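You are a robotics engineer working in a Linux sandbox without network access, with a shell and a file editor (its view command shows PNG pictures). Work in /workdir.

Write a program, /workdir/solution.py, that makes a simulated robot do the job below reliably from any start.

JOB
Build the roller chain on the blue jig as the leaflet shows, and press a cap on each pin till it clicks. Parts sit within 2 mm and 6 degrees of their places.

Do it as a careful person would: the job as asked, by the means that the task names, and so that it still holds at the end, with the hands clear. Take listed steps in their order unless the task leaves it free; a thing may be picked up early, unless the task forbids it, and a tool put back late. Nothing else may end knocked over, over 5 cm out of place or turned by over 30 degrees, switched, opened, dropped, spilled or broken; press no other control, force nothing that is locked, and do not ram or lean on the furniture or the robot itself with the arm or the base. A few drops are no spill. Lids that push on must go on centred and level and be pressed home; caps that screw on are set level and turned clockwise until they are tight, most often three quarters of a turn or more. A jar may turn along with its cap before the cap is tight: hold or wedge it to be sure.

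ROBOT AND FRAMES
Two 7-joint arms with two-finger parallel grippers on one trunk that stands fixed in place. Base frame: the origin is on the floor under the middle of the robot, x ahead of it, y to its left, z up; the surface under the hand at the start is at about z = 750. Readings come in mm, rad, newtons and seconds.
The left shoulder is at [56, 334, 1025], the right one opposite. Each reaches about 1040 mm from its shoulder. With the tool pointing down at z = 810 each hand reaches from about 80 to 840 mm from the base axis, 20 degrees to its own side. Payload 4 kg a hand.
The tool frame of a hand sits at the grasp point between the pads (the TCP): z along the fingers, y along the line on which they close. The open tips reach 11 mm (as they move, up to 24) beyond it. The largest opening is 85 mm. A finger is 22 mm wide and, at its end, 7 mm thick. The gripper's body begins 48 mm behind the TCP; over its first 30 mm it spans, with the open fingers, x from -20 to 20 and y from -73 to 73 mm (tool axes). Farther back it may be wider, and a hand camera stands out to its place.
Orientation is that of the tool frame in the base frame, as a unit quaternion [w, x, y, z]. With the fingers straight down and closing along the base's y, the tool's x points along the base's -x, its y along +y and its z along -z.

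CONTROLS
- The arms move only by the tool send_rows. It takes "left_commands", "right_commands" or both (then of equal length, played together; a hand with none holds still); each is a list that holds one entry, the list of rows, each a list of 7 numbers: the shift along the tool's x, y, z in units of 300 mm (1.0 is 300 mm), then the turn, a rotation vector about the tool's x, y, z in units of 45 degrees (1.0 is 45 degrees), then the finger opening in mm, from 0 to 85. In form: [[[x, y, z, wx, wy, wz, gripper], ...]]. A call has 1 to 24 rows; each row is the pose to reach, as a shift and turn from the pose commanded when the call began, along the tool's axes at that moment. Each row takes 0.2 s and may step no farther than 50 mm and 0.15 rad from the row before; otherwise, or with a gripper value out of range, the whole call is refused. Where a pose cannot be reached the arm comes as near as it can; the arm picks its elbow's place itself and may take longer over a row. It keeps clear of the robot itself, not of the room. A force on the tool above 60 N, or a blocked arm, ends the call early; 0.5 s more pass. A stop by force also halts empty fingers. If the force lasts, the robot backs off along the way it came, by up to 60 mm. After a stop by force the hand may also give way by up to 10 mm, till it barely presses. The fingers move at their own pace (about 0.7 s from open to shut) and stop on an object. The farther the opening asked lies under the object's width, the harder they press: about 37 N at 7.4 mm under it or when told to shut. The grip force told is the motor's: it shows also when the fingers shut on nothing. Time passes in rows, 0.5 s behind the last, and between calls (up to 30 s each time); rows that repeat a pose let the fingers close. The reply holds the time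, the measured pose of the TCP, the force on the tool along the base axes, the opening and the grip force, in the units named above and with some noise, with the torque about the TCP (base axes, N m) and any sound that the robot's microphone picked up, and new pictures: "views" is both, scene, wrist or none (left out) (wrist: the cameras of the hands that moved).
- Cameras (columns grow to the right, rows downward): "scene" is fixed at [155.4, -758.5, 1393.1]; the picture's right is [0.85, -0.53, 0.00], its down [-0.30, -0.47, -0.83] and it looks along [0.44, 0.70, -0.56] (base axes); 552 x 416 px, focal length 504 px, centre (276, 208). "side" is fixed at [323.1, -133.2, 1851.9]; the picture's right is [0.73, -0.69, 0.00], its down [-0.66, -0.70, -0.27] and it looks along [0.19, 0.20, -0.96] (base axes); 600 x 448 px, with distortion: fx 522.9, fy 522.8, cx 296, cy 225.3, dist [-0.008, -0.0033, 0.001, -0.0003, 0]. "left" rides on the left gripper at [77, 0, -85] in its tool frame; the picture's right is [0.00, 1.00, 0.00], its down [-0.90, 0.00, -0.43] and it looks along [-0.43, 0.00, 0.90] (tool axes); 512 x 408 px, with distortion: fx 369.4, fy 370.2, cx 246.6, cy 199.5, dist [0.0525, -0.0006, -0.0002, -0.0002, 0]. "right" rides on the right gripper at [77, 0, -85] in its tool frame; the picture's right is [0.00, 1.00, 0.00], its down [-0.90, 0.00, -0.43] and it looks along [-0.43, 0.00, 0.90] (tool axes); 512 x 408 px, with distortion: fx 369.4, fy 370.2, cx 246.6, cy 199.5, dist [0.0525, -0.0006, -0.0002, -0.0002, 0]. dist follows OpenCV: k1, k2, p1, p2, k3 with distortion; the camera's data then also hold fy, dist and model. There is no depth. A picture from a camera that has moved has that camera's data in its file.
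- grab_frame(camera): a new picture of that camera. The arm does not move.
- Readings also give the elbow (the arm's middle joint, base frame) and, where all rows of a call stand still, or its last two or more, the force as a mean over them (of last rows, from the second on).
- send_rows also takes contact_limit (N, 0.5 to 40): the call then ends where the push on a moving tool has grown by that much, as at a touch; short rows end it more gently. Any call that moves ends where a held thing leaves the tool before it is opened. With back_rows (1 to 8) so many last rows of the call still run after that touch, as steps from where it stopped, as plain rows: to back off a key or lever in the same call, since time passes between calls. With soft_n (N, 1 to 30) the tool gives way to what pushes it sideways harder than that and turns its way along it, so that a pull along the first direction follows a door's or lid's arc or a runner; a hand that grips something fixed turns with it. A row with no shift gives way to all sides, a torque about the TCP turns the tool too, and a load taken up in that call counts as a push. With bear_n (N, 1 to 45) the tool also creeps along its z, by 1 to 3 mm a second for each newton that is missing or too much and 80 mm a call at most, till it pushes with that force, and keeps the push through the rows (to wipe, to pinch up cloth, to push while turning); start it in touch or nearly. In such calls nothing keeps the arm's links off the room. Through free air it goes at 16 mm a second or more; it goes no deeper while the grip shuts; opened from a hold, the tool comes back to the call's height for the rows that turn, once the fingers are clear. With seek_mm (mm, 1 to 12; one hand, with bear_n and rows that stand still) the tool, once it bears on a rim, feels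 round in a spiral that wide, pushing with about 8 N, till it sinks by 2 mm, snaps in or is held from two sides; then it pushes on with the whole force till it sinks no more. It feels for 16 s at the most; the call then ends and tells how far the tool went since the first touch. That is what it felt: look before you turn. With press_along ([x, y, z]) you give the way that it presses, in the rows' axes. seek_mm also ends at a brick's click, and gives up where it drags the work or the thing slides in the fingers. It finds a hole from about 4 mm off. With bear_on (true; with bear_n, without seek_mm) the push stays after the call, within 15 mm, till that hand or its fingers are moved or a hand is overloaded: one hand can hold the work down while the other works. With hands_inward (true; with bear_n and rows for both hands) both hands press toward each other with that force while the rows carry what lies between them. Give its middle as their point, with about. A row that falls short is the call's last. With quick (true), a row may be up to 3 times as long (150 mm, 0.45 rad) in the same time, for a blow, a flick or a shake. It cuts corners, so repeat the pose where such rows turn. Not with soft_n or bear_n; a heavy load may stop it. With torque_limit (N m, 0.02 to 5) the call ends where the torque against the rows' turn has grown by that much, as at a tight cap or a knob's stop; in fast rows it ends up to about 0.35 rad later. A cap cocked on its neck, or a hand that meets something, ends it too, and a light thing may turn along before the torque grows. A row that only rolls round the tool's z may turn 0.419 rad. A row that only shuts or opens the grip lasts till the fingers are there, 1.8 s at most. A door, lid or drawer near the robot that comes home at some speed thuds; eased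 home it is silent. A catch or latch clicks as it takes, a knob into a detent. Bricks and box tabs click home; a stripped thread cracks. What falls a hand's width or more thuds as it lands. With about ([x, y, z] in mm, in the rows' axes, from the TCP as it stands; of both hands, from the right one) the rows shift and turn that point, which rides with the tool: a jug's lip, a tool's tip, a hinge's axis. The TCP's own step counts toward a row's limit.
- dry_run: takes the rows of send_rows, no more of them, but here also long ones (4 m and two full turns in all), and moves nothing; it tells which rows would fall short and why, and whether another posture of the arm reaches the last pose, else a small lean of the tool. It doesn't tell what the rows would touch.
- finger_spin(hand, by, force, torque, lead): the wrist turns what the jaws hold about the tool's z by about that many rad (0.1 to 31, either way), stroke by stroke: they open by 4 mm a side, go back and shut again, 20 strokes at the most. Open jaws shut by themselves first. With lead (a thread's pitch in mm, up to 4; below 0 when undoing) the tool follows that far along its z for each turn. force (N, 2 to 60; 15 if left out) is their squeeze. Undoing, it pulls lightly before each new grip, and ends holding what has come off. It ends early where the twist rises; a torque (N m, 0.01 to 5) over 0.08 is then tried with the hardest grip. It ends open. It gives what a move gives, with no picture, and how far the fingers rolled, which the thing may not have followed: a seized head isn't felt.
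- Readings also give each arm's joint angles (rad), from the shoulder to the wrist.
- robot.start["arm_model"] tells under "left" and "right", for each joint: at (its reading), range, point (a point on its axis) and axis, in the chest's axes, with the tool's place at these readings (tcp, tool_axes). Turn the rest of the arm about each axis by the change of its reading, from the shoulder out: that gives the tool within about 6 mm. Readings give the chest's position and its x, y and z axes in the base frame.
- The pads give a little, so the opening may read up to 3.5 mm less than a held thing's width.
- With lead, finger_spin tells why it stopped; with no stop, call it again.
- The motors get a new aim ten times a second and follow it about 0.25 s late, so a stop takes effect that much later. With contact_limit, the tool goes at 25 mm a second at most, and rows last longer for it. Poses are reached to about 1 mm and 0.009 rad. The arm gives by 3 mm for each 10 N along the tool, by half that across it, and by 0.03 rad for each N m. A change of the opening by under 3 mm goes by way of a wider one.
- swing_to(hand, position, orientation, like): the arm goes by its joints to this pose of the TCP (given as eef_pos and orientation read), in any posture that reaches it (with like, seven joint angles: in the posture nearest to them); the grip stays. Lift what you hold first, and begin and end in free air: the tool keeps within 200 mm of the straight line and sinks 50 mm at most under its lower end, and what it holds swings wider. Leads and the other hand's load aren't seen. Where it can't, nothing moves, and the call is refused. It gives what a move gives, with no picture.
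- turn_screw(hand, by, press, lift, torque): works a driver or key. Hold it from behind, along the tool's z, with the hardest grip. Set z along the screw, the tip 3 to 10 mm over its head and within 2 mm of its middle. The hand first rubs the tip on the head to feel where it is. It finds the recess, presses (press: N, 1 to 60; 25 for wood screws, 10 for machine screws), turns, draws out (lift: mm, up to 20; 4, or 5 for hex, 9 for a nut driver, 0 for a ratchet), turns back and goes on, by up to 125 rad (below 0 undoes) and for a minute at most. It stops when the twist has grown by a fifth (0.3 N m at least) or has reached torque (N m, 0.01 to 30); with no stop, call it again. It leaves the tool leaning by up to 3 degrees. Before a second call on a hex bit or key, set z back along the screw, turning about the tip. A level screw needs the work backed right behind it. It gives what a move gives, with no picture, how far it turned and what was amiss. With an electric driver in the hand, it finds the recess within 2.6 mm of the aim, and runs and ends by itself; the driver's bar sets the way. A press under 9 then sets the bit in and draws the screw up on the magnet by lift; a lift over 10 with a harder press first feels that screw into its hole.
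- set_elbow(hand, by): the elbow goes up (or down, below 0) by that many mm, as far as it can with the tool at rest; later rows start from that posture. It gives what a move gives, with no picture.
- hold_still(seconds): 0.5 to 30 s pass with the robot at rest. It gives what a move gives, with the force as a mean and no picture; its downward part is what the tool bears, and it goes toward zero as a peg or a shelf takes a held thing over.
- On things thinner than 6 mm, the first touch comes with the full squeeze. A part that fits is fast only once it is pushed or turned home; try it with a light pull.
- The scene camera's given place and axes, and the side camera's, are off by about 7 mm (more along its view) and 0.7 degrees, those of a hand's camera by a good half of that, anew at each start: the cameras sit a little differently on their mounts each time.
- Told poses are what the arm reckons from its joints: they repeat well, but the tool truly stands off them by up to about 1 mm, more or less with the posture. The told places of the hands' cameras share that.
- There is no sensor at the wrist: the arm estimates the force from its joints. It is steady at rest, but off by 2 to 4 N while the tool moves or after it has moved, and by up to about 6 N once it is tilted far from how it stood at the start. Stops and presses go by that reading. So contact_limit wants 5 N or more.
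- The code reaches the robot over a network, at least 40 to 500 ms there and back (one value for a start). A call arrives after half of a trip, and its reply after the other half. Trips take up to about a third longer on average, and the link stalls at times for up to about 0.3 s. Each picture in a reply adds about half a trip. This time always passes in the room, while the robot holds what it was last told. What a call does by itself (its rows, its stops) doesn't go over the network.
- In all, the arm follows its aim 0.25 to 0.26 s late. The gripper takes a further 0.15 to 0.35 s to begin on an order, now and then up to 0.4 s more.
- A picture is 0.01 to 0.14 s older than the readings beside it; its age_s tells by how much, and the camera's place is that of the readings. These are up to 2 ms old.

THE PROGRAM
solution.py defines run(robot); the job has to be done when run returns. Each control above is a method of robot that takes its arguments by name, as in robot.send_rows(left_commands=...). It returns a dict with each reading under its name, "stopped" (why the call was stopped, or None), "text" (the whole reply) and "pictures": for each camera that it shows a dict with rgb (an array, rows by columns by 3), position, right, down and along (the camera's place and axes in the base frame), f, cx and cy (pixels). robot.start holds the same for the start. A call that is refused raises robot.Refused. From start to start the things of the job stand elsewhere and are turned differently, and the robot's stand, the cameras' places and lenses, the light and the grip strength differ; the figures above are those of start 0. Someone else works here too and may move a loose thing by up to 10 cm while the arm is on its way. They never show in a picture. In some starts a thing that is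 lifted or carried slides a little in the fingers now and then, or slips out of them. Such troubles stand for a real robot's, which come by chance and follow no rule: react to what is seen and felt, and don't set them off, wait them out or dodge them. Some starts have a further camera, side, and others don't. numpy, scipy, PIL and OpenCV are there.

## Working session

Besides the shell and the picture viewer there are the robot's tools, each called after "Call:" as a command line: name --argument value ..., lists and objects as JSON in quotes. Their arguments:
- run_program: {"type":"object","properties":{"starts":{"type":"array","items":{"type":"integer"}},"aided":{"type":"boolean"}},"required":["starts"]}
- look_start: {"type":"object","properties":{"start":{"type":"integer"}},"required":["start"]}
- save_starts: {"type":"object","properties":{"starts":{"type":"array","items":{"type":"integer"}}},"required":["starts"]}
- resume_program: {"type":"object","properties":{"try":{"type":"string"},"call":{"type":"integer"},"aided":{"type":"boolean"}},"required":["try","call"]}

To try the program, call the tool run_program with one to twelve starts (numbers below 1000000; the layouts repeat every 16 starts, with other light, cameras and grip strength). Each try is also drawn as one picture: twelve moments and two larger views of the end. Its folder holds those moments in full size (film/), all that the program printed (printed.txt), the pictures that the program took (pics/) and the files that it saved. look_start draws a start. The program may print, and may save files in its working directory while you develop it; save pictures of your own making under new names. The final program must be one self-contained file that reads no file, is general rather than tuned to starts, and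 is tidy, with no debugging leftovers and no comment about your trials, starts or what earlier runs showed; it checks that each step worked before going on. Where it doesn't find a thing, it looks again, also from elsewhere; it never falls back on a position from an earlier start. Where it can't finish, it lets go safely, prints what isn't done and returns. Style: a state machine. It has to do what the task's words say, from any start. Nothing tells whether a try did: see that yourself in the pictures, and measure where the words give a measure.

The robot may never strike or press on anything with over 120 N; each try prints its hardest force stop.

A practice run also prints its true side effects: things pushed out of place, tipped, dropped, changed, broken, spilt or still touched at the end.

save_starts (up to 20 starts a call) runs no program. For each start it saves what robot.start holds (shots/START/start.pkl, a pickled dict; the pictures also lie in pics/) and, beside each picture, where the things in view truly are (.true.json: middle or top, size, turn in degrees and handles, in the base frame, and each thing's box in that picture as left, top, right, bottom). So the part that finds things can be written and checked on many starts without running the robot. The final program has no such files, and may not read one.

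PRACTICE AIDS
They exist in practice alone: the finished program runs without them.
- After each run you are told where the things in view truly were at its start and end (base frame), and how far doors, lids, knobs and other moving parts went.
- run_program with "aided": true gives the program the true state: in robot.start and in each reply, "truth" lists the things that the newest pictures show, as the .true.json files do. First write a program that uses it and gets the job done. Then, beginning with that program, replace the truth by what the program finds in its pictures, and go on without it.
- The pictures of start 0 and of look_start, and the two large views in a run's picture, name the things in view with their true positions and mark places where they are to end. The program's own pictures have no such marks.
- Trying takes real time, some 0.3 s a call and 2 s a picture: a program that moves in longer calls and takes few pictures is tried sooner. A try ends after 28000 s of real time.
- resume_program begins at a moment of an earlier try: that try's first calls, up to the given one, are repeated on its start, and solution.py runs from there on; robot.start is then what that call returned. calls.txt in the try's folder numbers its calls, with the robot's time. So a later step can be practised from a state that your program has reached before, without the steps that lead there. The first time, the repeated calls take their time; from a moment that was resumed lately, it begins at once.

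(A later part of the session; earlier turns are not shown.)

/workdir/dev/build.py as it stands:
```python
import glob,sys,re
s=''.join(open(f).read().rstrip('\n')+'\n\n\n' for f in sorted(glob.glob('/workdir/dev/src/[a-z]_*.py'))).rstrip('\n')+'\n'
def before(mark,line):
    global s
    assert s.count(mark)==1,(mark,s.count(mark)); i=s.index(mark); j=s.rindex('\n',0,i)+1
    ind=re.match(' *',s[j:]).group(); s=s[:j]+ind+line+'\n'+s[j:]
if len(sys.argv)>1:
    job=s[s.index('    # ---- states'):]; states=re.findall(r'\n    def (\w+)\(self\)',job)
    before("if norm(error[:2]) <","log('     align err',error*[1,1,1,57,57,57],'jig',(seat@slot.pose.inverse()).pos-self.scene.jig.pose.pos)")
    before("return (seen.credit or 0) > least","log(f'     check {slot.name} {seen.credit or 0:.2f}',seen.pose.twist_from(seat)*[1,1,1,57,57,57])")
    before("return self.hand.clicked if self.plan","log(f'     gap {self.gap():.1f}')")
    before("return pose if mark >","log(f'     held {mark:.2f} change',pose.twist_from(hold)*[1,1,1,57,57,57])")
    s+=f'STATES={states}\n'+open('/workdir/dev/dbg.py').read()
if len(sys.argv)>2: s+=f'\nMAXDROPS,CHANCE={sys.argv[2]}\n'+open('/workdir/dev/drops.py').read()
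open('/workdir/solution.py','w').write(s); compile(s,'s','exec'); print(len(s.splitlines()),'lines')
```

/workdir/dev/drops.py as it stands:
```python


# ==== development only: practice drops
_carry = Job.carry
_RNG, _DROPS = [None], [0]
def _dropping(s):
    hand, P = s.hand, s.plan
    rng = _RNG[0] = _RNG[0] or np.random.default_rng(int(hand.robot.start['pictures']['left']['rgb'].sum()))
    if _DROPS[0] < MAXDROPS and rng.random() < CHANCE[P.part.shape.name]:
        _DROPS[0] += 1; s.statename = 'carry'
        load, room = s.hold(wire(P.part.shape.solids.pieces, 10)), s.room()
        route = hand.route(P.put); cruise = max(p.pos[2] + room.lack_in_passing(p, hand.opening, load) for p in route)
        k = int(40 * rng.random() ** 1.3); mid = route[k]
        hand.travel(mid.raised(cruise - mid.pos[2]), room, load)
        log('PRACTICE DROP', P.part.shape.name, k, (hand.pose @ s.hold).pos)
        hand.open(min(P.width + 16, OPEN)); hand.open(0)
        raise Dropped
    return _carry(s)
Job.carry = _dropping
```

View /workdir/runs/017_start24/film.png

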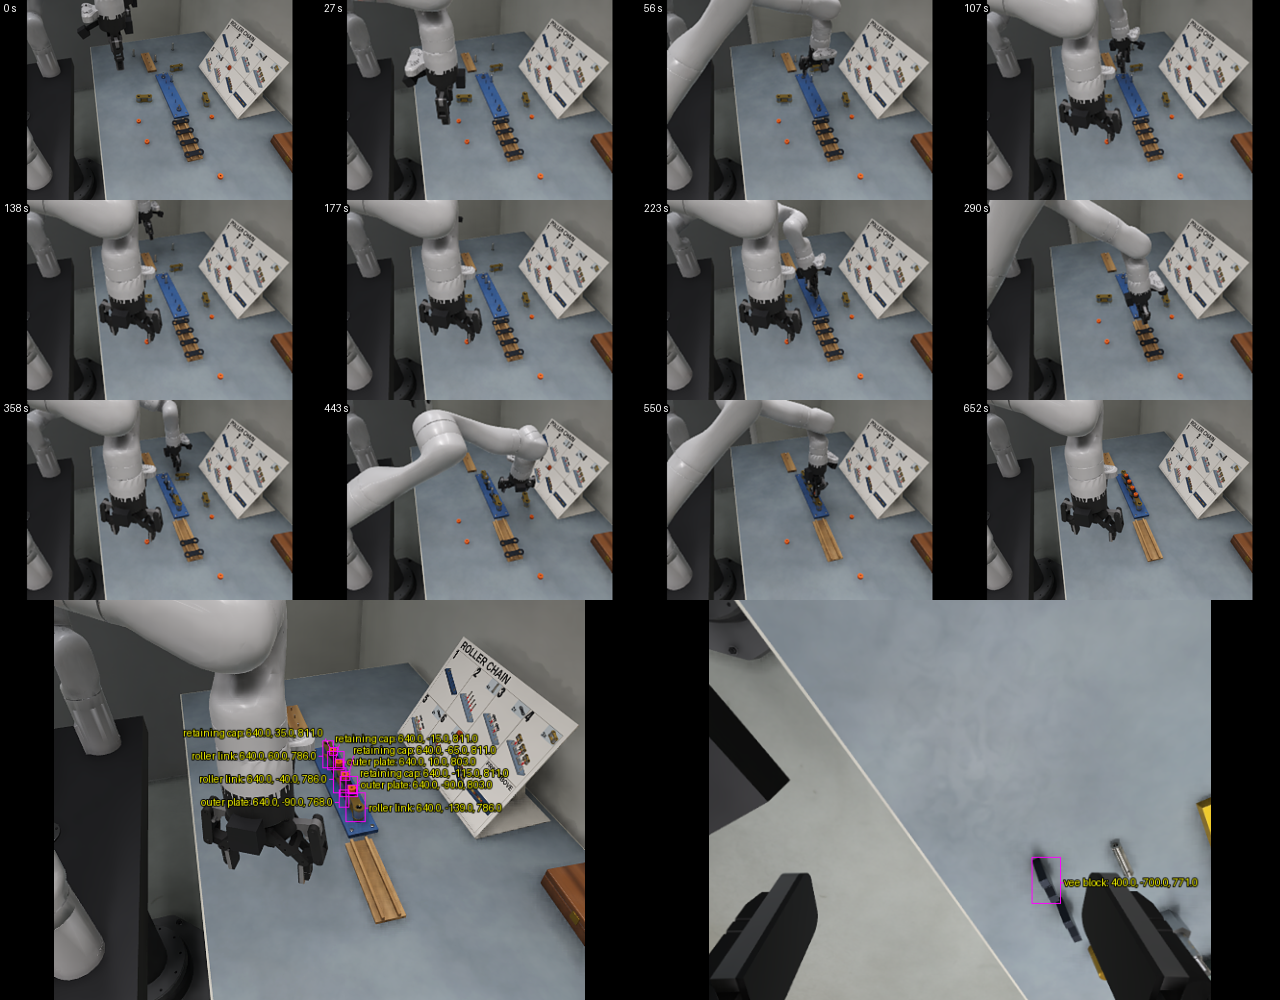

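```bash
cd /workdir; ls runs/017_start24 runs/017_start24/film | head -40; cat dev/dbg.py; cat dev/ev.py
```

```text
runs/017_start24:
calls.txt
film
film.png
pics
printed.txt
solution.py

runs/017_start24/film:
00_0s.png
01_27s.png
02_56s.png
03_107s.png
04_138s.png
05_177s.png
06_223s.png
07_290s.png
08_358s.png
09_443s.png
10_550s.png
11_652s.png


# ==== development only
import builtins, pickle, time, traceback
np.set_printoptions(suppress=True, precision=1, linewidth=250)
_N = [0]
def log(*a):
    with open('log.txt', 'a') as f: builtins.print(*a, file=f)
def print(*a):
    log('##', *a)
    if 'in place' not in str(a[0]) and 'slipped' not in str(a[0]): builtins.print(*a)
def fp(p): return f"{p.pos} {(tool_angles(p.rot) / DEG).round()}"
def ft(t): return f"{t.shape.name}{t.pose.pos.round()}t{np.degrees(np.arccos(np.clip(t.pose.rot[2, 2], -1, 1))):.0f}c{t.credit or 0:.2f}"
_JOB = [None]
class Spy:
    def __init__(s, r): s.r = r; s.start = r.start; s.Refused = r.Refused
    def __getattr__(s, n):
        f = getattr(s.r, n)
        def g(**k):
            L = f(**k); _N[0] += 1
            if n == 'grab_frame':
                J = _JOB[0]; H = J.hands[k['camera'] == 'right']; d = dict(L['pictures'][H.name])
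                d.update({'cam': H.name, H.name + '_pose': (H.pose.pos, H.pose.rot), H.name + '_opening': H.opening, 'truth': L.get('truth'), 'mount': (H.mount.pos, H.mount.rot), 'grey': H.grey, 'state': J.statename,
                          'hold': J.hold and (J.hold.pos, J.hold.rot), 'shape': J.plan and J.plan.part.shape.name, 'slot': J.plan and J.plan.slot and J.plan.slot.name,
                          'things': J.scene and [(t.shape.name, t.pose.pos, t.pose.rot, t.credit, next((x.name for x, u in J.scene.built.items() if u is t), None)) for t in J.scene.things()]})
                pickle.dump(d, open(f'{_N[0]:03d}_{J.statename}.pkl', 'wb')); log(f'  {_N[0]} pic')
                return L
            h = k.get('hand') or ('left' if 'left_commands' in k else 'right'); w, x, y, z = L[h + '_orientation']
            extra = ' | '.join(l[:170] for l in L['text'].split('\n') if not l.startswith(('t:', 'left_', 'right_', 'chest', 'left joints', 'right joints', 'truth', 'stopped in row')))
            st = L['stopped'] and ('CONTACT' if 'force on the tool changed' in L['stopped'] else L['stopped'][:150])
            log(f"  {_N[0]} t{L['t']:.0f} {n[:4]} {h[0]} {fp(Pose(L[h + '_eef_pos'], Rotation.from_quat([x, y, z, w]).as_matrix()))} op{L[h + '_opening']} F{np.round(L[h + '_contact_force']).astype(int)}", ' '.join(f'{a[:4]}{b}' for a, b in k.items() if 'comm' not in a and a not in ('hand', 'press_along')), st or '', extra)
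            return L
        return g
def _wrap(name):
    f = getattr(Job, name)
    def g(s):
        s.statename = name; P = s.plan
        log(name.upper(), (f"{ft(P.part)} {P.hand.name[0]} pick {fp(P.pick)} put {fp(P.put)} {P.slot and P.slot.name} cost {P.cost:.1f}{'' if P.opening else ' DRAG'}" if name in ('look', 'grasp', 'drag') else ''))
        return f(s)
    setattr(Job, name, g)
for _n in STATES: _wrap(_n)
_upd = Scene.update
def _update(s, *a, **k):
    old = list(s.loose); t0 = time.process_time(); _upd(s, *a, **k)
    log(f"     update {time.process_time() - t0:.1f}s", *['-' + ft(t) for t in old if t not in s.loose], *['+' + ft(t) for t in s.loose if t not in old])
Scene.update = _update
def run(robot):
    J = _JOB[0] = Job(Spy(robot)); J.statename = 'init'
    try: J.run()
    except Exception: log(traceback.format_exc()); builtins.print(traceback.format_exc()[-600:])
    import resource; log('END', time.process_time(), resource.getrusage(resource.RUSAGE_SELF).ru_maxrss // 1024, 'MB')
"""compact event log with the truth after each update: ev.py RUN [from to]"""
import sys,re,glob,pickle,numpy as np
run=sys.argv[1]; L=open(f'/workdir/runs/{run}/log.txt').read().split('\n'); a,b=(map(int,sys.argv[2:4]) if len(sys.argv)>2 else (0,1e9))
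NM={'pin':'chain pin','plate':'outer plate','link':'roller link','cap':'retaining cap'}; pic=0; shape=None; pos=None; line=''; last=None
def flush():
    global line
    if line and not re.fullmatch(r'\d+ LOOK \S+ \S+ c\S+( \d+u)?( G[\d.]+)? ok',line): print(line[:int(sys.argv[4]) if len(sys.argv)>4 else 330])
    line=''
def sq(s): return re.sub(r'\[ *(.*?) *\]',lambda m:'['+','.join(x.rstrip('.') for x in m.group(1).split())+']',s)
st=''
for i,l in enumerate(L):
    m=re.match(r'  (\d+) pic',l)
    if m: pic=int(m.group(1))
    if re.match('[A-Z_]+ ',l): st=l.split()[0]
    if not a<=pic<=b: continue
    if l.startswith('LOOK'):
        flush(); m=re.match(r'LOOK (\w+)\[(.*?)\](\S+) (\w) pick .* cost (.*)',l); shape=m.group(1); pos=np.array(m.group(2).split(),float); line=f"{pic} LOOK {shape}{sq('['+m.group(2)+']')}{m.group(3)} {m.group(4)} c{m.group(5)}"
    elif l.startswith('PRACTICE'): line+=' DROP'+l.split()[3]; pos=np.array(re.search(r'\[(.*)\]',l).group(1).split(),float)
    elif l.startswith('DRAG'):
        p=[np.array(x.split(),float) for x in re.findall(r'(?:pick|put) \[(.*?)\]',l)]; line+=f' DRAG{sq(str((p[1]-p[0])[:2].round()))}'
    elif st=='GRASP' and ' op' in l and L[i+1].startswith('CARRY'): line+=' G'+re.search(r'op([\d.]+)',l).group(1)
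    elif st=='GRASP' and L[i+1].startswith(('LOOK','CHOOSE')): line+=' MISSGRIP'
    elif l.startswith(('SET_DOWN','PUT_ASIDE','PUSH','UNBLOCK','SEARCH','FINISH','Traceback')) or l.startswith('LOSE') and 'DROP' not in line: line+=' '+l.split()[0]
    elif 'seek' in l: line+=' seek'
    elif l.startswith('## ') and 'in place' in l: line+=' ok'
    elif l.startswith('END'): line+=' '+l
    elif l.startswith('     update') and pos is not None:
        ch=sq(re.sub(r'     update \S+','',l)).strip(); t=float(l.split()[1][:-1]); line+=f' {pic}u'+(f'({t:.0f}s)' if t>15 else '')
        if ch:
            d=pickle.load(open(glob.glob(f'/workdir/runs/{run}/{pic:03d}_*.pkl')[0],'rb')); T=[t for t in d['truth'] or [] if t['name']==NM[shape]]
            m=re.search(r'\+'+shape+r'\[(.*?)\]',ch); q=np.array(m.group(1).split(','),float) if m else pos
            t=min(T,key=lambda t:np.linalg.norm(t['centre']-q)) if T else None; tt=t and f"T{sq(str(np.array(t['centre'])))}y{t['yaw']:.0f}t{t['tilt']}"
            line+=' '+ch+(f' {tt}' if tt!=last else ''); last=tt
flush()
```

```bash
cd /workdir/dev; cp /workdir/solution.py /workdir/dev/good_017.py; python3 build.py dev "12,dict(plate=.65,pin=.15,link=.25,cap=.15)"
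```

```text
1801 lines
```

Call:
run_program --starts '[8,9,16,3]' --aided true

```text
start 8: the program ran to its end; ended at 1239 s after 682 calls; force stops 0; side effects: none; picture: runs/018_start8/film.png
truly, at the start (base frame, mm): chain pin middle [671.0, 39.0, 786.0], turned -180.0 degrees; outer plate middle [621.0, -241.0, 770.0], turned -2.0 degrees; chain pin middle [781.0, 360.0, 774.0], turned 153.0 degrees; outer plate middle [620.0, -295.0, 770.0], turned -2.0 degrees; chain pin middle [644.0, 260.0, 774.0], turned -45.0 degrees; outer plate middle [618.0, -349.0, 770.0], turned -2.0 degrees; chain pin middle [532.0, 355.0, 774.0], turned 21.0 degrees; outer plate middle [617.0, -403.0, 770.0], turned -2.0 degrees; roller link middle [733.0, 148.0, 765.0], turned 0.0 degrees; roller link middle [506.0, -50.0, 765.0], turned -14.0 degrees; roller link middle [782.0, -137.0, 765.0], turned -102.0 degrees; retaining cap middle [453.0, -176.0, 755.0], turned -111.0 degrees; retaining cap middle [766.0, -240.0, 755.0], turned -142.0 degrees; retaining cap middle [463.0, -293.0, 755.0], turned 0.0 degrees; retaining cap middle [673.0, -507.0, 755.0], turned -121.0 degrees; plate rest middle [619.0, -322.0, 759.0], turned -92.0 degrees
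truly, at the end (base frame, mm): chain pin middle [640.0, 35.0, 786.0], turned 177.0 degrees; outer plate middle [640.0, -90.0, 768.0], turned 90.0 degrees; chain pin middle [640.0, -115.0, 786.0], turned 123.0 degrees; outer plate middle [640.0, 10.0, 768.0], turned 90.0 degrees; chain pin middle [640.0, -15.0, 786.0], turned -58.0 degrees; outer plate middle [640.0, 10.0, 803.0], turned 90.0 degrees; chain pin middle [640.0, -65.0, 786.0], turned -10.0 degrees; outer plate middle [640.0, -90.0, 803.0], turned 90.0 degrees; roller link middle [640.0, 60.0, 786.0], turned -90.0 degrees; roller link middle [640.0, -140.0, 786.0], turned 90.0 degrees; roller link middle [640.0, -40.0, 786.0], turned -90.0 degrees; retaining cap middle [640.0, -115.0, 811.0], turned -109.0 degrees; retaining cap middle [640.0, -65.0, 811.0], turned -143.0 degrees; retaining cap middle [640.0, -15.0, 811.0], turned 27.0 degrees; retaining cap middle [640.0, 35.0, 811.0], turned -77.0 degrees; vee block middle [400.0, -700.0, 771.0], turned 0.0 degrees
The chain is built and all four caps have clicked.

start 9: the program ran to its end; ended at 1118 s after 627 calls; force stops 0; side effects: none; picture: runs/018_start9/film.png
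truly, at the start (base frame, mm): chain pin middle [748.0, 76.0, 774.0], turned 86.0 degrees; outer plate middle [567.0, -370.0, 770.0], turned -5.0 degrees; chain pin middle [452.0, 129.0, 774.0], turned 170.0 degrees; outer plate middle [562.0, -423.0, 770.0], turned -5.0 degrees; chain pin middle [534.0, 44.0, 774.0], turned 157.0 degrees; outer plate middle [558.0, -477.0, 770.0], turned -5.0 degrees; chain pin middle [712.0, -78.0, 774.0], turned 16.0 degrees; outer plate middle [554.0, -531.0, 770.0], turned -5.0 degrees; roller link middle [471.0, -180.0, 765.0], turned -17.0 degrees; roller link middle [679.0, 34.0, 765.0], turned -56.0 degrees; roller link middle [769.0, 180.0, 765.0], turned 116.0 degrees; retaining cap middle [382.0, -38.0, 755.0], turned -127.0 degrees; retaining cap middle [380.0, -407.0, 755.0], turned 119.0 degrees; retaining cap middle [656.0, -375.0, 755.0], turned -60.0 degrees; retaining cap middle [630.0, -463.0, 755.0], turned 126.0 degrees; pin stand middle [550.0, 160.0, 763.0], turned -90.0 degrees
truly, at the end (base frame, mm): chain pin middle [590.0, -115.0, 786.0], turned 86.0 degrees; outer plate middle [590.0, -90.0, 768.0], turned 90.0 degrees; chain pin middle [590.0, -215.0, 786.0], turned 170.0 degrees; outer plate middle [590.0, -90.0, 803.0], turned 90.0 degrees; chain pin middle [590.0, -65.0, 786.0], turned 155.0 degrees; outer plate middle [590.0, -190.0, 768.0], turned 90.0 degrees; chain pin middle [590.0, -165.0, 786.0], turned 17.0 degrees; outer plate middle [590.0, -190.0, 803.0], turned 90.0 degrees; roller link middle [590.0, -240.0, 786.0], turned -90.0 degrees; roller link middle [590.0, -40.0, 786.0], turned -90.0 degrees; roller link middle [590.0, -140.0, 786.0], turned 90.0 degrees; retaining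 cap middle [590.0, -65.0, 811.0], turned -127.0 degrees; retaining cap middle [590.0, -115.0, 811.0], turned 119.0 degrees; retaining cap middle [590.0, -215.0, 811.0], turned -61.0 degrees; retaining cap middle [590.0, -165.0, 811.0], turned 128.0 degrees; plate rest middle [560.0, -450.0, 759.0], turned -95.0 degrees
The chain is built and all four caps have clicked.

start 16: the program ran to its end; ended at 751 s after 486 calls; force stops 0; side effects: none; picture: runs/018_start16/film.png
truly, at the start (base frame, mm): chain pin middle [544.0, 379.0, 774.0], turned -107.0 degrees; outer plate middle [637.0, -195.0, 770.0], turned 10.0 degrees; chain pin middle [797.0, 142.0, 774.0], turned 79.0 degrees; outer plate middle [647.0, -248.0, 770.0], turned 10.0 degrees; chain pin middle [717.0, 266.0, 774.0], turned 118.0 degrees; outer plate middle [657.0, -301.0, 770.0], turned 10.0 degrees; chain pin middle [774.0, 9.0, 774.0], turned -17.0 degrees; outer plate middle [666.0, -354.0, 770.0], turned 10.0 degrees; roller link middle [425.0, 152.0, 765.0], turned 74.0 degrees; roller link middle [749.0, 76.0, 765.0], turned -99.0 degrees; roller link middle [736.0, -174.0, 765.0], turned 78.0 degrees; retaining cap middle [720.0, 218.0, 755.0], turned 159.0 degrees; retaining cap middle [724.0, 162.0, 755.0], turned -104.0 degrees; retaining cap middle [593.0, -445.0, 755.0], turned 119.0 degrees; retaining cap middle [529.0, -300.0, 755.0], turned -139.0 degrees; pin stand middle [600.0, 310.0, 763.0], turned -90.0 degrees
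truly, at the end (base frame, mm): chain pin middle [640.0, -65.0, 786.0], turned -137.0 degrees; outer plate middle [640.0, -40.0, 768.0], turned 90.0 degrees; chain pin middle [640.0, 85.0, 786.0], turned 78.0 degrees; outer plate middle [640.0, 60.0, 768.0], turned 90.0 degrees; chain pin middle [640.0, 35.0, 786.0], turned 118.0 degrees; outer plate middle [640.0, -40.0, 803.0], turned 90.0 degrees; chain pin middle [640.0, -15.0, 786.0], turned -17.0 degrees; outer plate middle [640.0, 60.0, 803.0], turned 90.0 degrees; roller link middle [640.0, -89.0, 786.0], turned 90.0 degrees; roller link middle [640.0, 111.0, 786.0], turned -90.0 degrees; roller link middle [641.0, 10.0, 786.0], turned 90.0 degrees; retaining cap middle [640.0, 85.0, 811.0], turned 159.0 degrees; retaining cap middle [640.0, 35.0, 811.0], turned 24.0 degrees; retaining cap middle [640.0, -15.0, 811.0], turned 135.0 degrees; retaining cap middle [640.0, -65.0, 811.0], turned -139.0 degrees; vee block middle [400.0, -650.0, 771.0], turned 0.0 degrees
The chain is built and all four caps have clicked.

start 3: the program ran to its end; ended at 1431 s after 720 calls; force stops 0; side effects: none; picture: runs/018_start3/film.png
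truly, at the start (base frame, mm): chain pin middle [623.0, 157.0, 774.0], turned -70.0 degrees; outer plate middle [629.0, -294.0, 770.0], turned 33.0 degrees; chain pin middle [493.0, 342.0, 774.0], turned 176.0 degrees; outer plate middle [658.0, -339.0, 770.0], turned 33.0 degrees; chain pin middle [652.0, -1.0, 774.0], turned -53.0 degrees; outer plate middle [687.0, -385.0, 770.0], turned 33.0 degrees; chain pin middle [540.0, 80.0, 774.0], turned 70.0 degrees; outer plate middle [716.0, -430.0, 770.0], turned 33.0 degrees; roller link middle [425.0, -23.0, 765.0], turned -67.0 degrees; roller link middle [666.0, -185.0, 765.0], turned 127.0 degrees; roller link middle [487.0, -120.0, 765.0], turned 76.0 degrees; retaining cap middle [751.0, 1.0, 755.0], turned 67.0 degrees; retaining cap middle [534.0, -481.0, 755.0], turned -117.0 degrees; retaining cap middle [563.0, -286.0, 755.0], turned 14.0 degrees; retaining cap middle [428.0, -310.0, 755.0], turned -108.0 degrees; pin stand middle [550.0, 210.0, 763.0], turned -90.0 degrees
truly, at the end (base frame, mm): chain pin middle [590.0, -115.0, 786.0], turned -87.0 degrees; outer plate middle [590.0, -40.0, 768.0], turned 90.0 degrees; chain pin middle [590.0, -165.0, 786.0], turned 129.0 degrees; outer plate middle [590.0, -140.0, 768.0], turned 90.0 degrees; chain pin middle [590.0, -15.0, 786.0], turned -53.0 degrees; outer plate middle [590.0, -140.0, 803.0], turned 90.0 degrees; chain pin middle [590.0, -65.0, 786.0], turned 55.0 degrees; outer plate middle [590.0, -40.0, 803.0], turned 90.0 degrees; roller link middle [590.0, -90.0, 786.0], turned -90.0 degrees; roller link middle [590.0, -190.0, 786.0], turned -90.0 degrees; roller link middle [590.0, 10.0, 786.0], turned 90.0 degrees; retaining cap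 middle [590.0, -15.0, 811.0], turned 68.0 degrees; retaining cap middle [590.0, -65.0, 811.0], turned -120.0 degrees; retaining cap middle [590.0, -165.0, 811.0], turned 14.0 degrees; retaining cap middle [590.0, -115.0, 811.0], turned -108.0 degrees; vee block middle [350.0, -750.0, 771.0], turned 0.0 degrees
The chain is built and all four caps have clicked.
```

```bash
cd /workdir/dev; for s in 8 9 16 3; do echo "== $s"; python3 ev.py 018_start$s 0 10000 260; done
```

```text
== 8
130 LOOK plate[619,-295,770]t0c0.57 r c1.7 134u G20.0 seek ok
170 LOOK link[733,149,765]t0c0.74 l c1.5 175u G19.6 LOSE 184u +link[721,105,763]t90c0.66 T[721,105,762]y-12t90
184 LOOK link[783,-137,766]t0c0.68 r c9.4 189u DROP26 200u +link[691,-12,765]t0c0.67 T[690,-13,765]y-91t0
200 LOOK link[691,-12,765]t0c0.67 l c16.4 205u DROP10 217u +link[745,-51,763]t90c0.76 T[745,-50,762]y-115t90
217 LOOK link[722,107,763]t90c0.65 l c39.9 220u DRAG[0,30] 230u +link[724,124,763]t90c0.70 T[723,124,762]y-13t90
230 LOOK link[724,124,763]t90c0.70 l c37.9 233u DROP3 244u +link[709,114,761]t89c0.73 T[708,114,762]y-77t90
244 LOOK link[709,114,761]t89c0.73 l c34.7 248u DROP11 258u +link[740,28,763]t90c0.71 T[740,28,762]y105t90
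258 LOOK link[740,28,763]t90c0.71 l c15.9 DRAG 262u DRAG[-21,21] 272u +link[731,37,763]t90c0.74 T[731,37,762]y105t90
272 LOOK link[731,37,763]t90c0.74 l c72.0 277u G76.0 SET_DOWN
282 LOOK link[480,-1,763]t90c0.60 r c33.4 291u -link[480,-1,763]t90c0.60 +link[480,0,763]t90c0.76 T[480,-1,762]y16t90
291 LOOK link[480,0,763]t90c0.76 r c33.3 295u DROP25 305u +link[541,45,765]t0c0.67 T[541,44,765]y-80t0
324 LOOK link[747,-55,763]t90c0.64 r c73.5 329u G75.6 LOSE 337u +link[763,-53,763]t90c0.74 T[763,-55,762]y-121t90
337 LOOK link[763,-53,763]t90c0.74 l c75.8 342u G76.0 SET_DOWN
347 LOOK link[481,-0,764]t90c0.68 r c33.3 356u DROP36 367u +link[510,59,765]t0c0.70 T[510,58,765]y57t0
367 LOOK link[510,59,765]t0c0.70 r c0.8 371u G19.6 LOSE 380u +link[541,42,763]t90c0.67 T[540,41,762]y67t90
380 LOOK link[541,42,763]t90c0.67 r c32.1 385u DROP17 396u +link[500,33,763]t90c0.64 T[500,32,762]y54t90
396 LOOK link[500,33,763]t90c0.64 r c32.0 398u G76.0 SET_DOWN
403 LOOK link[480,-2,765]t0c0.72 r c0.8 411u G19.6 LOSE 420u +link[481,-1,765]t0c0.67 T[481,-2,765]y23t0
420 LOOK link[481,-1,765]t0c0.67 r c0.8 424u G19.6 LOSE 433u +link[488,-19,765]t0c0.69 T[488,-19,765]y21t0
433 LOOK link[488,-19,765]t0c0.69 r c0.9 437u DROP29 448u +link[528,-97,765]t0c0.70 T[528,-98,765]y-151t180
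448 LOOK link[528,-97,765]t0c0.70 r c0.8 452u -link[528,-97,765]t0c0.34 +link[528,-93,765]t0c0.46 T[527,-90,765]y-150t180
452 LOOK link[528,-93,765]t0c0.46 r c0.8 456u -link[528,-93,765]t0c0.03 +link[527,-41,766]t0c0.66 T[527,-42,765]y-143t180
492 LOOK plate[619,-348,770]t0c0.57 r c1.5 496u DROP12 507u +plate[623,-242,770]t0c0.78 T[622,-243,770]y24t0
507 LOOK plate[623,-242,770]t0c0.78 r c2.9 511u LOSE 521u +plate[614,-240,770]t0c0.73 T[613,-241,770]y-9t0
521 LOOK plate[614,-240,770]t0c0.73 r c2.9 525u DROP23 536u +plate[596,-82,759]t7c0.78 T[596,-83,758]y90t147
536 LOOK plate[596,-82,759]t7c0.78 r c18.2 DRAG 540u DRAG[-30,52] 548u +plate[592,-80,752]t0c0.74 T[592,-81,752]y90t180
548 LOOK plate[592,-80,752]t0c0.74 r c18.6 DRAG 553u
553 LOOK plate[592,-80,752]t0c0.84 r c18.1 DRAG 557u
557 LOOK plate[592,-80,752]t0c0.71 r c18.2 DRAG 561u DRAG[-15,-26] 571u +plate[580,-103,752]t0c0.83 T[580,-103,752]y89t180
571 LOOK plate[580,-103,752]t0c0.83 r c15.9 DRAG 575u DRAG[-15,26] 584u +plate[571,-77,752]t0c0.85 None
640 LOOK cap[463,-292,755]t0c0.87 r c0.9 644u G18.8 seek ok
659 LOOK cap[674,-507,755]t0c0.85 r c1.0 663u G18.3 seek ok FINISH END 223.083598014 258 MB
== 9
58 LOOK pin[534,44,774]t0c0.62 r c0.0 62u DROP5 73u +pin[540,31,774]t0c0.64 T[540,31,774]y154t0
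148 LOOK plate[563,-423,770]t0c0.61 r c0.5 152u DROP16 164u +plate[565,-338,752]t0c0.87 T[565,-337,752]y-6t0
182 LOOK link[470,-180,765]t0c0.77 r c0.4 186u DROP37 197u 199u 201u 203u
203 LOOK link[680,34,765]t0c0.78 l c1.1 208u G19.7 PUT_ASIDE SET_DOWN
225 LOOK link[768,180,765]t0c0.72 l c4.1 234u MISSGRIP
234 LOOK link[768,180,765]t0c0.69 l c4.1 245u -link[769,181,765]t0c0.04 +link[826,180,765]t0c0.67 T[827,181,765]y133t0 247u 249u 251u 254u
254 LOOK link[460,1,766]t0c0.73 r c0.3 260u G19.7 seek PUSH ok
283 LOOK link[827,179,765]t0c0.71 l c7.3 288u G20.0 ok SEARCH 304u +link[539,-63,769]t91c0.69 T[539,-64,769]y180t90
304 LOOK link[539,-63,769]t91c0.69 l c16.4 DRAG 308u DRAG[-30,0] 317u +link[537,-62,773]t100c0.54 T[529,-63,769]y178t90 319u 321u 323u
323 LOOK link[528,-64,769]t90c0.69 l c17.4 DRAG 327u DRAG[-42,-42] 336u +link[505,-91,763]t90c0.59 T[505,-91,762]y178t90
336 LOOK link[505,-91,763]t90c0.59 l c69.9 340u G75.9 SET_DOWN
345 LOOK link[460,-1,763]t90c0.72 r c32.8 354u G75.9 SET_DOWN
382 LOOK plate[554,-531,770]t0c0.62 r c0.4 386u DROP30 397u +plate[526,-188,752]t0c0.79 T[526,-188,752]y97t0
397 LOOK plate[526,-188,752]t0c0.79 r c3.0 401u MISSGRIP
401 LOOK plate[526,-189,752]t0c0.70 r c2.8 412u MISSGRIP
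440 LOOK plate[565,-338,752]t0c0.79 l c18.1 DRAG 445u DRAG[-8,29] 454u +plate[558,-316,752]t0c0.77 T[558,-316,752]y-15t0
454 LOOK plate[558,-316,752]t0c0.77 r c17.1 DRAG 458u DRAG[26,-15] 466u +plate[582,-327,752]t0c0.83 T[582,-327,752]y-14t0
466 LOOK plate[582,-327,752]t0c0.83 r c18.3 DRAG 471u DRAG[26,-15] 479u +plate[608,-337,752]t0c0.88 T[608,-337,752]y-20t0
479 LOOK plate[608,-337,752]t0c0.88 r c17.3 DRAG 482u DRAG[8,29] 492u +plate[614,-319,752]t0c0.78 T[613,-319,752]y-5t0
492 LOOK plate[614,-319,752]t0c0.78 r c18.8 DRAG 497u DRAG[26,-15] 506u +plate[640,-329,752]t0c0.85 T[639,-329,752]y-11t0
506 LOOK plate[640,-329,752]t0c0.85 r c1.3 510u DROP11 521u +plate[640,-285,752]t0c0.88 T[640,-285,752]y86t0
521 LOOK plate[640,-285,752]t0c0.88 r c17.9 DRAG 526u DRAG[21,-21] 535u +plate[659,-303,752]t0c0.87 T[658,-303,752]y76t0
607 LOOK cap[379,-407,755]t0c0.87 r c0.7 611u G18.9 ok FINISH END 175.362375248 258 MB
== 16
115 LOOK plate[638,-195,770]t0c0.69 r c0.8 120u -plate[666,-355,770]t0c0.40 +plate[667,-354,770]t0c0.72 T[666,-354,770]y10t0 G20.0 ok
134 LOOK plate[647,-248,770]t0c0.59 r c2.9 138u DROP0 149u +plate[647,-248,770]t0c0.75 T[647,-248,770]y10t0
167 LOOK link[736,-173,765]t0c0.75 r c2.8 171u DROP36 182u +link[784,-50,763]t90c0.71 T[785,-50,762]y114t90
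202 LOOK link[749,77,766]t0c0.67 r c28.3 206u G24.0 SET_DOWN
212 LOOK link[519,42,765]t0c0.73 l c0.3 221u MISSGRIP
221 LOOK link[520,42,766]t0c0.70 l c0.3 232u -link[519,44,765]t0c0.04 +link[472,106,765]t0c0.68 T[472,105,765]y-51t0
232 LOOK link[472,106,765]t0c0.68 l c0.3 236u DROP20 247u +link[556,109,765]t0c0.74 T[556,108,765]y-70t0
265 LOOK link[784,-50,763]t90c0.71 l c32.3 269u G76.0 SET_DOWN
296 LOOK plate[657,-301,770]t0c0.78 r c0.8 302u DROP6 313u +plate[654,-261,770]t0c0.73 T[654,-261,770]y22t0
331 LOOK plate[667,-354,770]t0c0.64 r c2.8 335u DROP5 346u +plate[670,-303,770]t0c0.79 T[671,-303,770]y25t0
364 LOOK cap[724,162,755]t0c0.86 l c0.7 369u DROP35 380u +cap[769,117,755]t180c0.80 T[768,117,755]y-2t180
435 LOOK cap[768,117,755]t180c0.61 r c30.0 439u G18.4 SET_DOWN
445 LOOK cap[459,-0,760]t90c0.75 r c34.1 455u G18.4 SET_DOWN
461 LOOK cap[520,40,760]t0c0.75 l c0.6 470u G18.8 ok FINISH END 125.329777661 258 MB
== 3
58 LOOK pin[539,79,774]t0c0.74 r c0.0 62u DROP36 73u +pin[587,-51,786]t0c0.58 T[586,-51,786]y70t0
128 LOOK plate[658,-339,770]t0c0.68 r c0.3 133u G20.0 LOSE 142u +plate[670,-301,764]t22c0.70 T[669,-300,766]y61t23
142 LOOK plate[629,-294,770]t3c0.59 r c5.0 146u -plate[687,-385,770]t0c0.40 +plate[687,-385,770]t0c0.58 T[687,-385,770]y33t0 G20.0 ok
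160 LOOK plate[687,-385,770]t0c0.58 r c0.4 164u LOSE 174u +plate[686,-384,770]t0c0.71 T[687,-384,770]y34t0
174 LOOK plate[686,-384,770]t0c0.71 r c0.4 179u DROP23 190u +plate[671,-261,762]t22c0.63 T[672,-261,761]y95t160
190 LOOK plate[717,-431,770]t0c0.66 r c1.2 194u DROP7 206u -plate[674,-257,752]t0c0.41 +plate[676,-390,770]t0c0.66 +plate[667,-274,771]t8c0.44 T[676,-391,770]y49t0
206 LOOK plate[676,-390,770]t0c0.66 r c1.5 211u MISSGRIP
211 LOOK plate[675,-391,770]t0c0.57 r c1.4 222u -plate[677,-392,770]t0c0.03 +plate[661,-380,770]t0c0.58 T[662,-379,770]y49t0
222 LOOK plate[661,-380,770]t0c0.58 r c1.5 226u MISSGRIP
226 LOOK plate[662,-380,770]t0c0.57 r c1.3 237u -plate[663,-380,770]t0c0.03 +plate[646,-370,766]t24c0.67 T[646,-369,767]y52t25
237 LOOK plate[646,-370,766]t24c0.67 r c5.1 241u DROP3 253u +plate[634,-355,766]t25c0.76 T[635,-356,766]y26t22
253 LOOK plate[634,-355,766]t25c0.76 r c5.9 258u -plate[667,-273,770]t0c0.15 +plate[674,-261,760]t22c0.72 T[675,-261,760]y100t159 DROP6 270u +plate[640,-300,770]t0c0.58 T[641,-301,770]y46t0
270 LOOK plate[640,-300,770]t0c0.58 r c19.1 DRAG 274u DRAG[-64,-64] 282u 284u -plate[668,-294,770]t0c0.29 +plate[611,-323,766]t23c0.65 +plate[674,-305,789]t39c0.47 T[612,-322,766]y65t23
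284 LOOK plate[611,-323,766]t23c0.65 r c3.5 288u -plate[675,-303,770]t0c0.15 +plate[672,-296,767]t18c0.50 T[674,-297,764]y66t20 DROP39 299u +plate[640,-144,760]t15c0.66 T[639,-144,760]y50t164
299 LOOK plate[640,-144,760]t15c0.66 l c18.8 DRAG 304u DRAG[0,60] 314u +plate[627,-92,764]t0c0.48 T[637,-87,761]y48t163 316u -plate[629,-96,764]t0c0.21 +plate[636,-86,760]t11c0.66
316 LOOK plate[636,-86,760]t11c0.66 r c18.3 DRAG 321u DROP33 332u +plate[625,-157,763]t16c0.53 T[627,-159,763]y51t157 334u 336u 338u
338 LOOK plate[627,-160,763]t24c0.71 r c27.8 DRAG 342u -plate[679,-263,752]t0c0.35 +plate[679,-261,760]t21c0.59 T[680,-261,759]y108t160
342 LOOK plate[627,-160,764]t19c0.60 l c24.7 DRAG 347u -plate[673,-299,770]t0c0.30 T[627,-159,763]y51t157 DRAG[23,87] 357u +plate[639,-77,764]t0c0.50 T[651,-72,758]y54t167 359u -plate[640,-79,764]t0c0.09 +plate[650,-71,752]t0c0.70
359 LOOK plate[650,-71,752]t0c0.70 l c16.2 DRAG 363u
363 LOOK plate[651,-73,752]t0c0.37 r c6.5 366u
366 LOOK plate[679,-261,760]t21c0.59 r c17.3 DRAG 370u DROP36 381u +plate[610,-154,766]t13c0.74 +plate[667,-291,770]t0c0.44 T[610,-153,767]y78t167
381 LOOK plate[610,-154,766]t13c0.74 r c28.0 DRAG 385u DRAG[64,-64] 394u +plate[630,-187,764]t32c0.64 T[632,-188,760]y98t149
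394 LOOK plate[630,-187,764]t32c0.64 r c26.2 DRAG 399u DRAG[8,-29] 408u +plate[641,-212,752]t0c0.76 T[641,-211,752]y95t180
408 LOOK plate[667,-292,770]t0c0.46 r c1.8 412u -plate[670,-295,765]t19c0.36 +plate[674,-298,763]t21c0.76 T[674,-297,764]y66t20
412 LOOK plate[674,-298,763]t21c0.76 r c8.0 414u DRAG[15,26] 423u +plate[689,-280,754]t7c0.73 T[688,-279,756]y66t7
459 LOOK link[668,-186,765]t0c0.67 r c0.6 463u DROP4 475u +link[685,-152,763]t90c0.64 T[685,-152,762]y119t90
475 LOOK link[424,-23,765]t0c0.65 r c0.5 479u DROP26 490u +link[533,-66,765]t0c0.70 T[533,-65,765]y-85t0
508 LOOK link[685,-152,763]t90c0.64 r c68.4 512u G76.0 SET_DOWN
517 LOOK link[459,0,763]t90c0.60 l c33.6 526u DROP0 536u +link[456,-2,763]t90c0.52 T[457,-2,762]y149t90 538u 540u 542u
542 LOOK link[456,-2,763]t90c0.57 l c33.6 547u -link[456,-2,763]t90c0.57 +link[456,-2,763]t90c0.68
547 LOOK link[456,-2,763]t90c0.68 l c33.5 551u G76.0 SET_DOWN
580 LOOK plate[651,-73,759]t12c0.40 r c2.3 584u(16s) G20.0 ok
598 LOOK plate[639,-212,752]t0c0.73 l c19.6 DRAG 603u DRAG[15,26] 612u +plate[654,-186,752]t0c0.85 None
612 LOOK plate[654,-186,752]t0c0.85 r c3.6 617u G20.0 LOSE 626u +plate[677,-187,752]t0c0.76 T[676,-187,752]y90t180
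700 LOOK cap[533,-481,755]t0c0.83 r c0.0 704u G18.4 ok FINISH END 349.599983654 258 MB
```

```bash
cd /workdir/dev; cat calls.sh; echo; sh calls.sh 018_start3 207 237 | cut -c1-170; echo; sh calls.sh 018_start16 218 232 | cut -c1-170
```

```text
#!/bin/bash
# calls.sh RUN from to : log lines between two call numbers
awk -v a=$2 -v b=$3 '/^  [0-9]+ /{n=$1} n>=a&&n<=b' /workdir/runs/$1/log.txt | grep -v " pic$" | sed -E 's/ +/ /g; s/\[ /[/g; s/the (left|right) tool/tool/g' | cut -c1-${W:-190}

 207 t390 send r [626.6 -357.7 899.8] [-159. 1. 0.] op85.2 F[0 0 0] 
 208 t392 send r [622.8 -344.3 893.2] [-131. -0. -0.] op85.2 F[0 0 0] 
 210 t393 send r [675.6 -390.1 868.7] [-131. -0. -0.] op85.2 F[1 2 0] 
 update 6.6s
GRASP plate[675. -391. 770.]t0c0.57 r pick [675.1 -391.3 793.4] [-131. -0. 0.] put [590. -139.7 791.3] [-90. 0. -0.] lower plate 1 cost 1.4
 212 t402 send r [675.4 -390.2 868.4] [-131. -0. -0.] op35.6 F[0 1 -1] 
 213 t403 send r [675.4 -391.1 802. ] [-131. -0. 0.] op35.6 F[1 0 0] 
 214 t404 send r [675.2 -392.1 793.9] [-131. 0. -0.] op35.6 F[0 0 0] cont7 
 215 t406 send r [675.1 -390.7 795.3] [-131. 0. 0.] op0.0 F[-1 0 1] 
 216 t407 send r [675.1 -391.4 794.4] [-131. 0. 0.] op36.0 F[-1 -1 2] 
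 217 t408 send r [674.9 -391.2 844.1] [-131. 0. 0.] op36.0 F[0 0 -2] 
LOOK plate[675. -391. 770.]t0c0.57 r pick [675.1 -391.3 793.4] [-131. -0. 0.] put [590. -139.7 791.3] [-90. 0. -0.] lower plate 1 cost 1.4
 218 t409 send r [622.1 -345.4 893.7] [-131. -0. 0.] op36.0 F[0 2 -1] 
 219 t411 send r [622.3 -345. 893.2] [-131. 0. 0.] op85.2 F[1 2 -2] 
 221 t412 send r [674.6 -391.8 867.7] [-131. -0. -0.] op85.2 F[0 0 -1] 
 update 7.1s -plate[677. -392. 770.]t0c0.03 +plate[661. -380. 770.]t0c0.58
TRACE 
CHOOSE 
LOOK plate[661. -380. 770.]t0c0.58 r pick [661.4 -379.8 793.4] [-131. 0. -0.] put [590. -139.8 791.3] [-90. -0. -0.] lower plate 1 cost 1.5
 223 t422 send r [608.7 -334.4 894. ] [-131. -0. 0.] op85.2 F[1 0 -1] 
 225 t423 send r [661.3 -379.5 867.5] [-131. 0. -1.] op85.2 F[-1 0 1] 
 update 6.9s
GRASP plate[662. -380. 770.]t0c0.57 r pick [661.6 -379.8 793.4] [-131. 0. 0.] put [590. -139.8 791.1] [-90. -0. 0.] lower plate 1 cost 1.3
 227 t432 send r [660.8 -379.4 867.8] [-131. 0. -0.] op36.0 F[-1 -1 1] 
 228 t433 send r [662.4 -380. 802.1] [-131. 0. 0.] op36.0 F[2 1 0] 
 229 t434 send r [662.1 -379.2 793.5] [-131. -0. 0.] op36.0 F[1 1 0] cont7 
 230 t436 send r [662. -378.9 795.4] [-131. -0. 0.] op0.0 F[0 1 2] 
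 231 t437 send r [661.7 -379.7 794.6] [-131. -0. 0.] op36.0 F[0 1 2] 
 232 t438 send r [661.9 -378.8 844.3] [-131. -0. 0.] op36.0 F[0 1 -1] 
LOOK plate[662. -380. 770.]t0c0.57 r pick [661.6 -379.8 793.4] [-131. 0. 0.] put [590. -139.8 791.1] [-90. -0. 0.] lower plate 1 cost 1.3
 233 t440 send r [607.7 -334.7 893.1] [-131. -0. 0.] op36.0 F[0 0 0] 
 234 t441 send r [608.5 -335.4 893.1] [-131. -0. 0.] op85.2 F[0 0 -1] 
 236 t443 send r [662. -379.1 868.2] [-131. 0. -0.] op85.2 F[0 0 0] 
 update 6.9s -plate[663. -380. 770.]t0c0.03 +plate[646. -370. 766.]t24c0.67
TRACE 
CHOOSE 
LOOK plate[646. -370. 766.]t24c0.67 r pick [640.4 -373.2 790.5] [-129. -16. 6.] put [590.6 -135.3 792.9] [-90. 7. -0.] lower plate 1 cost 5.1

 218 t359 send l [462.4 1.5 878.6] [126. 0. 0.] op85.2 F[-1 0 -1] 
 220 t361 send l [517.8 41.3 852.3] [126. 0. 0.] op85.2 F[-1 2 0] 
 update 1.2s
GRASP link[520. 42. 766.]t0c0.70 l pick [519.5 42.2 779.2] [126. 0. -0.] put [640. 110.7 798.7] [90. 0. -0.] roller link 3 cost 0.3
 222 t364 send l [517.8 41.2 852.3] [126. 0. 0.] op36.4 F[-1 2 0] 
 223 t365 send l [519.6 42.1 810.4] [126. 0. 0.] op36.4 F[-1 1 -1] 
 224 t367 send l [519.7 41.6 779.9] [126. 0. -0.] op36.4 F[-1 0 0] cont7 
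 225 t368 send l [519.7 41.7 779.9] [126. 0. -0.] op0.0 F[-1 0 1] 
 226 t370 send l [519.7 41.7 779.9] [126. 0. -0.] op36.0 F[-1 0 0] 
 227 t371 send l [519.6 42.2 829.7] [126. -0. -0.] op36.0 F[-1 0 -1] 
LOOK link[520. 42. 766.]t0c0.70 l pick [519.5 42.2 779.2] [126. 0. -0.] put [640. 110.7 798.7] [90. 0. -0.] roller link 3 cost 0.3
 228 t372 send l [463.4 1.5 878.2] [126. 0. -0.] op36.0 F[-1 1 -1] 
 229 t375 send l [463. 1.1 878.5] [126. 0. -0.] op84.8 F[-1 1 -2] 
 231 t376 send l [519.9 42.1 854.3] [126. -0. 0.] op84.8 F[-1 1 0] 
 update 5.8s -link[519. 44. 765.]t0c0.04 +link[472. 106. 765.]t0c0.68
TRACE 
CHOOSE 
LOOK link[472. 106. 765.]t0c0.68 l pick [471.9 105.9 778.6] [129. -0. -0.] put [640. 110.7 798.7] [90. 0. -0.] roller link 3 cost 0.3
```

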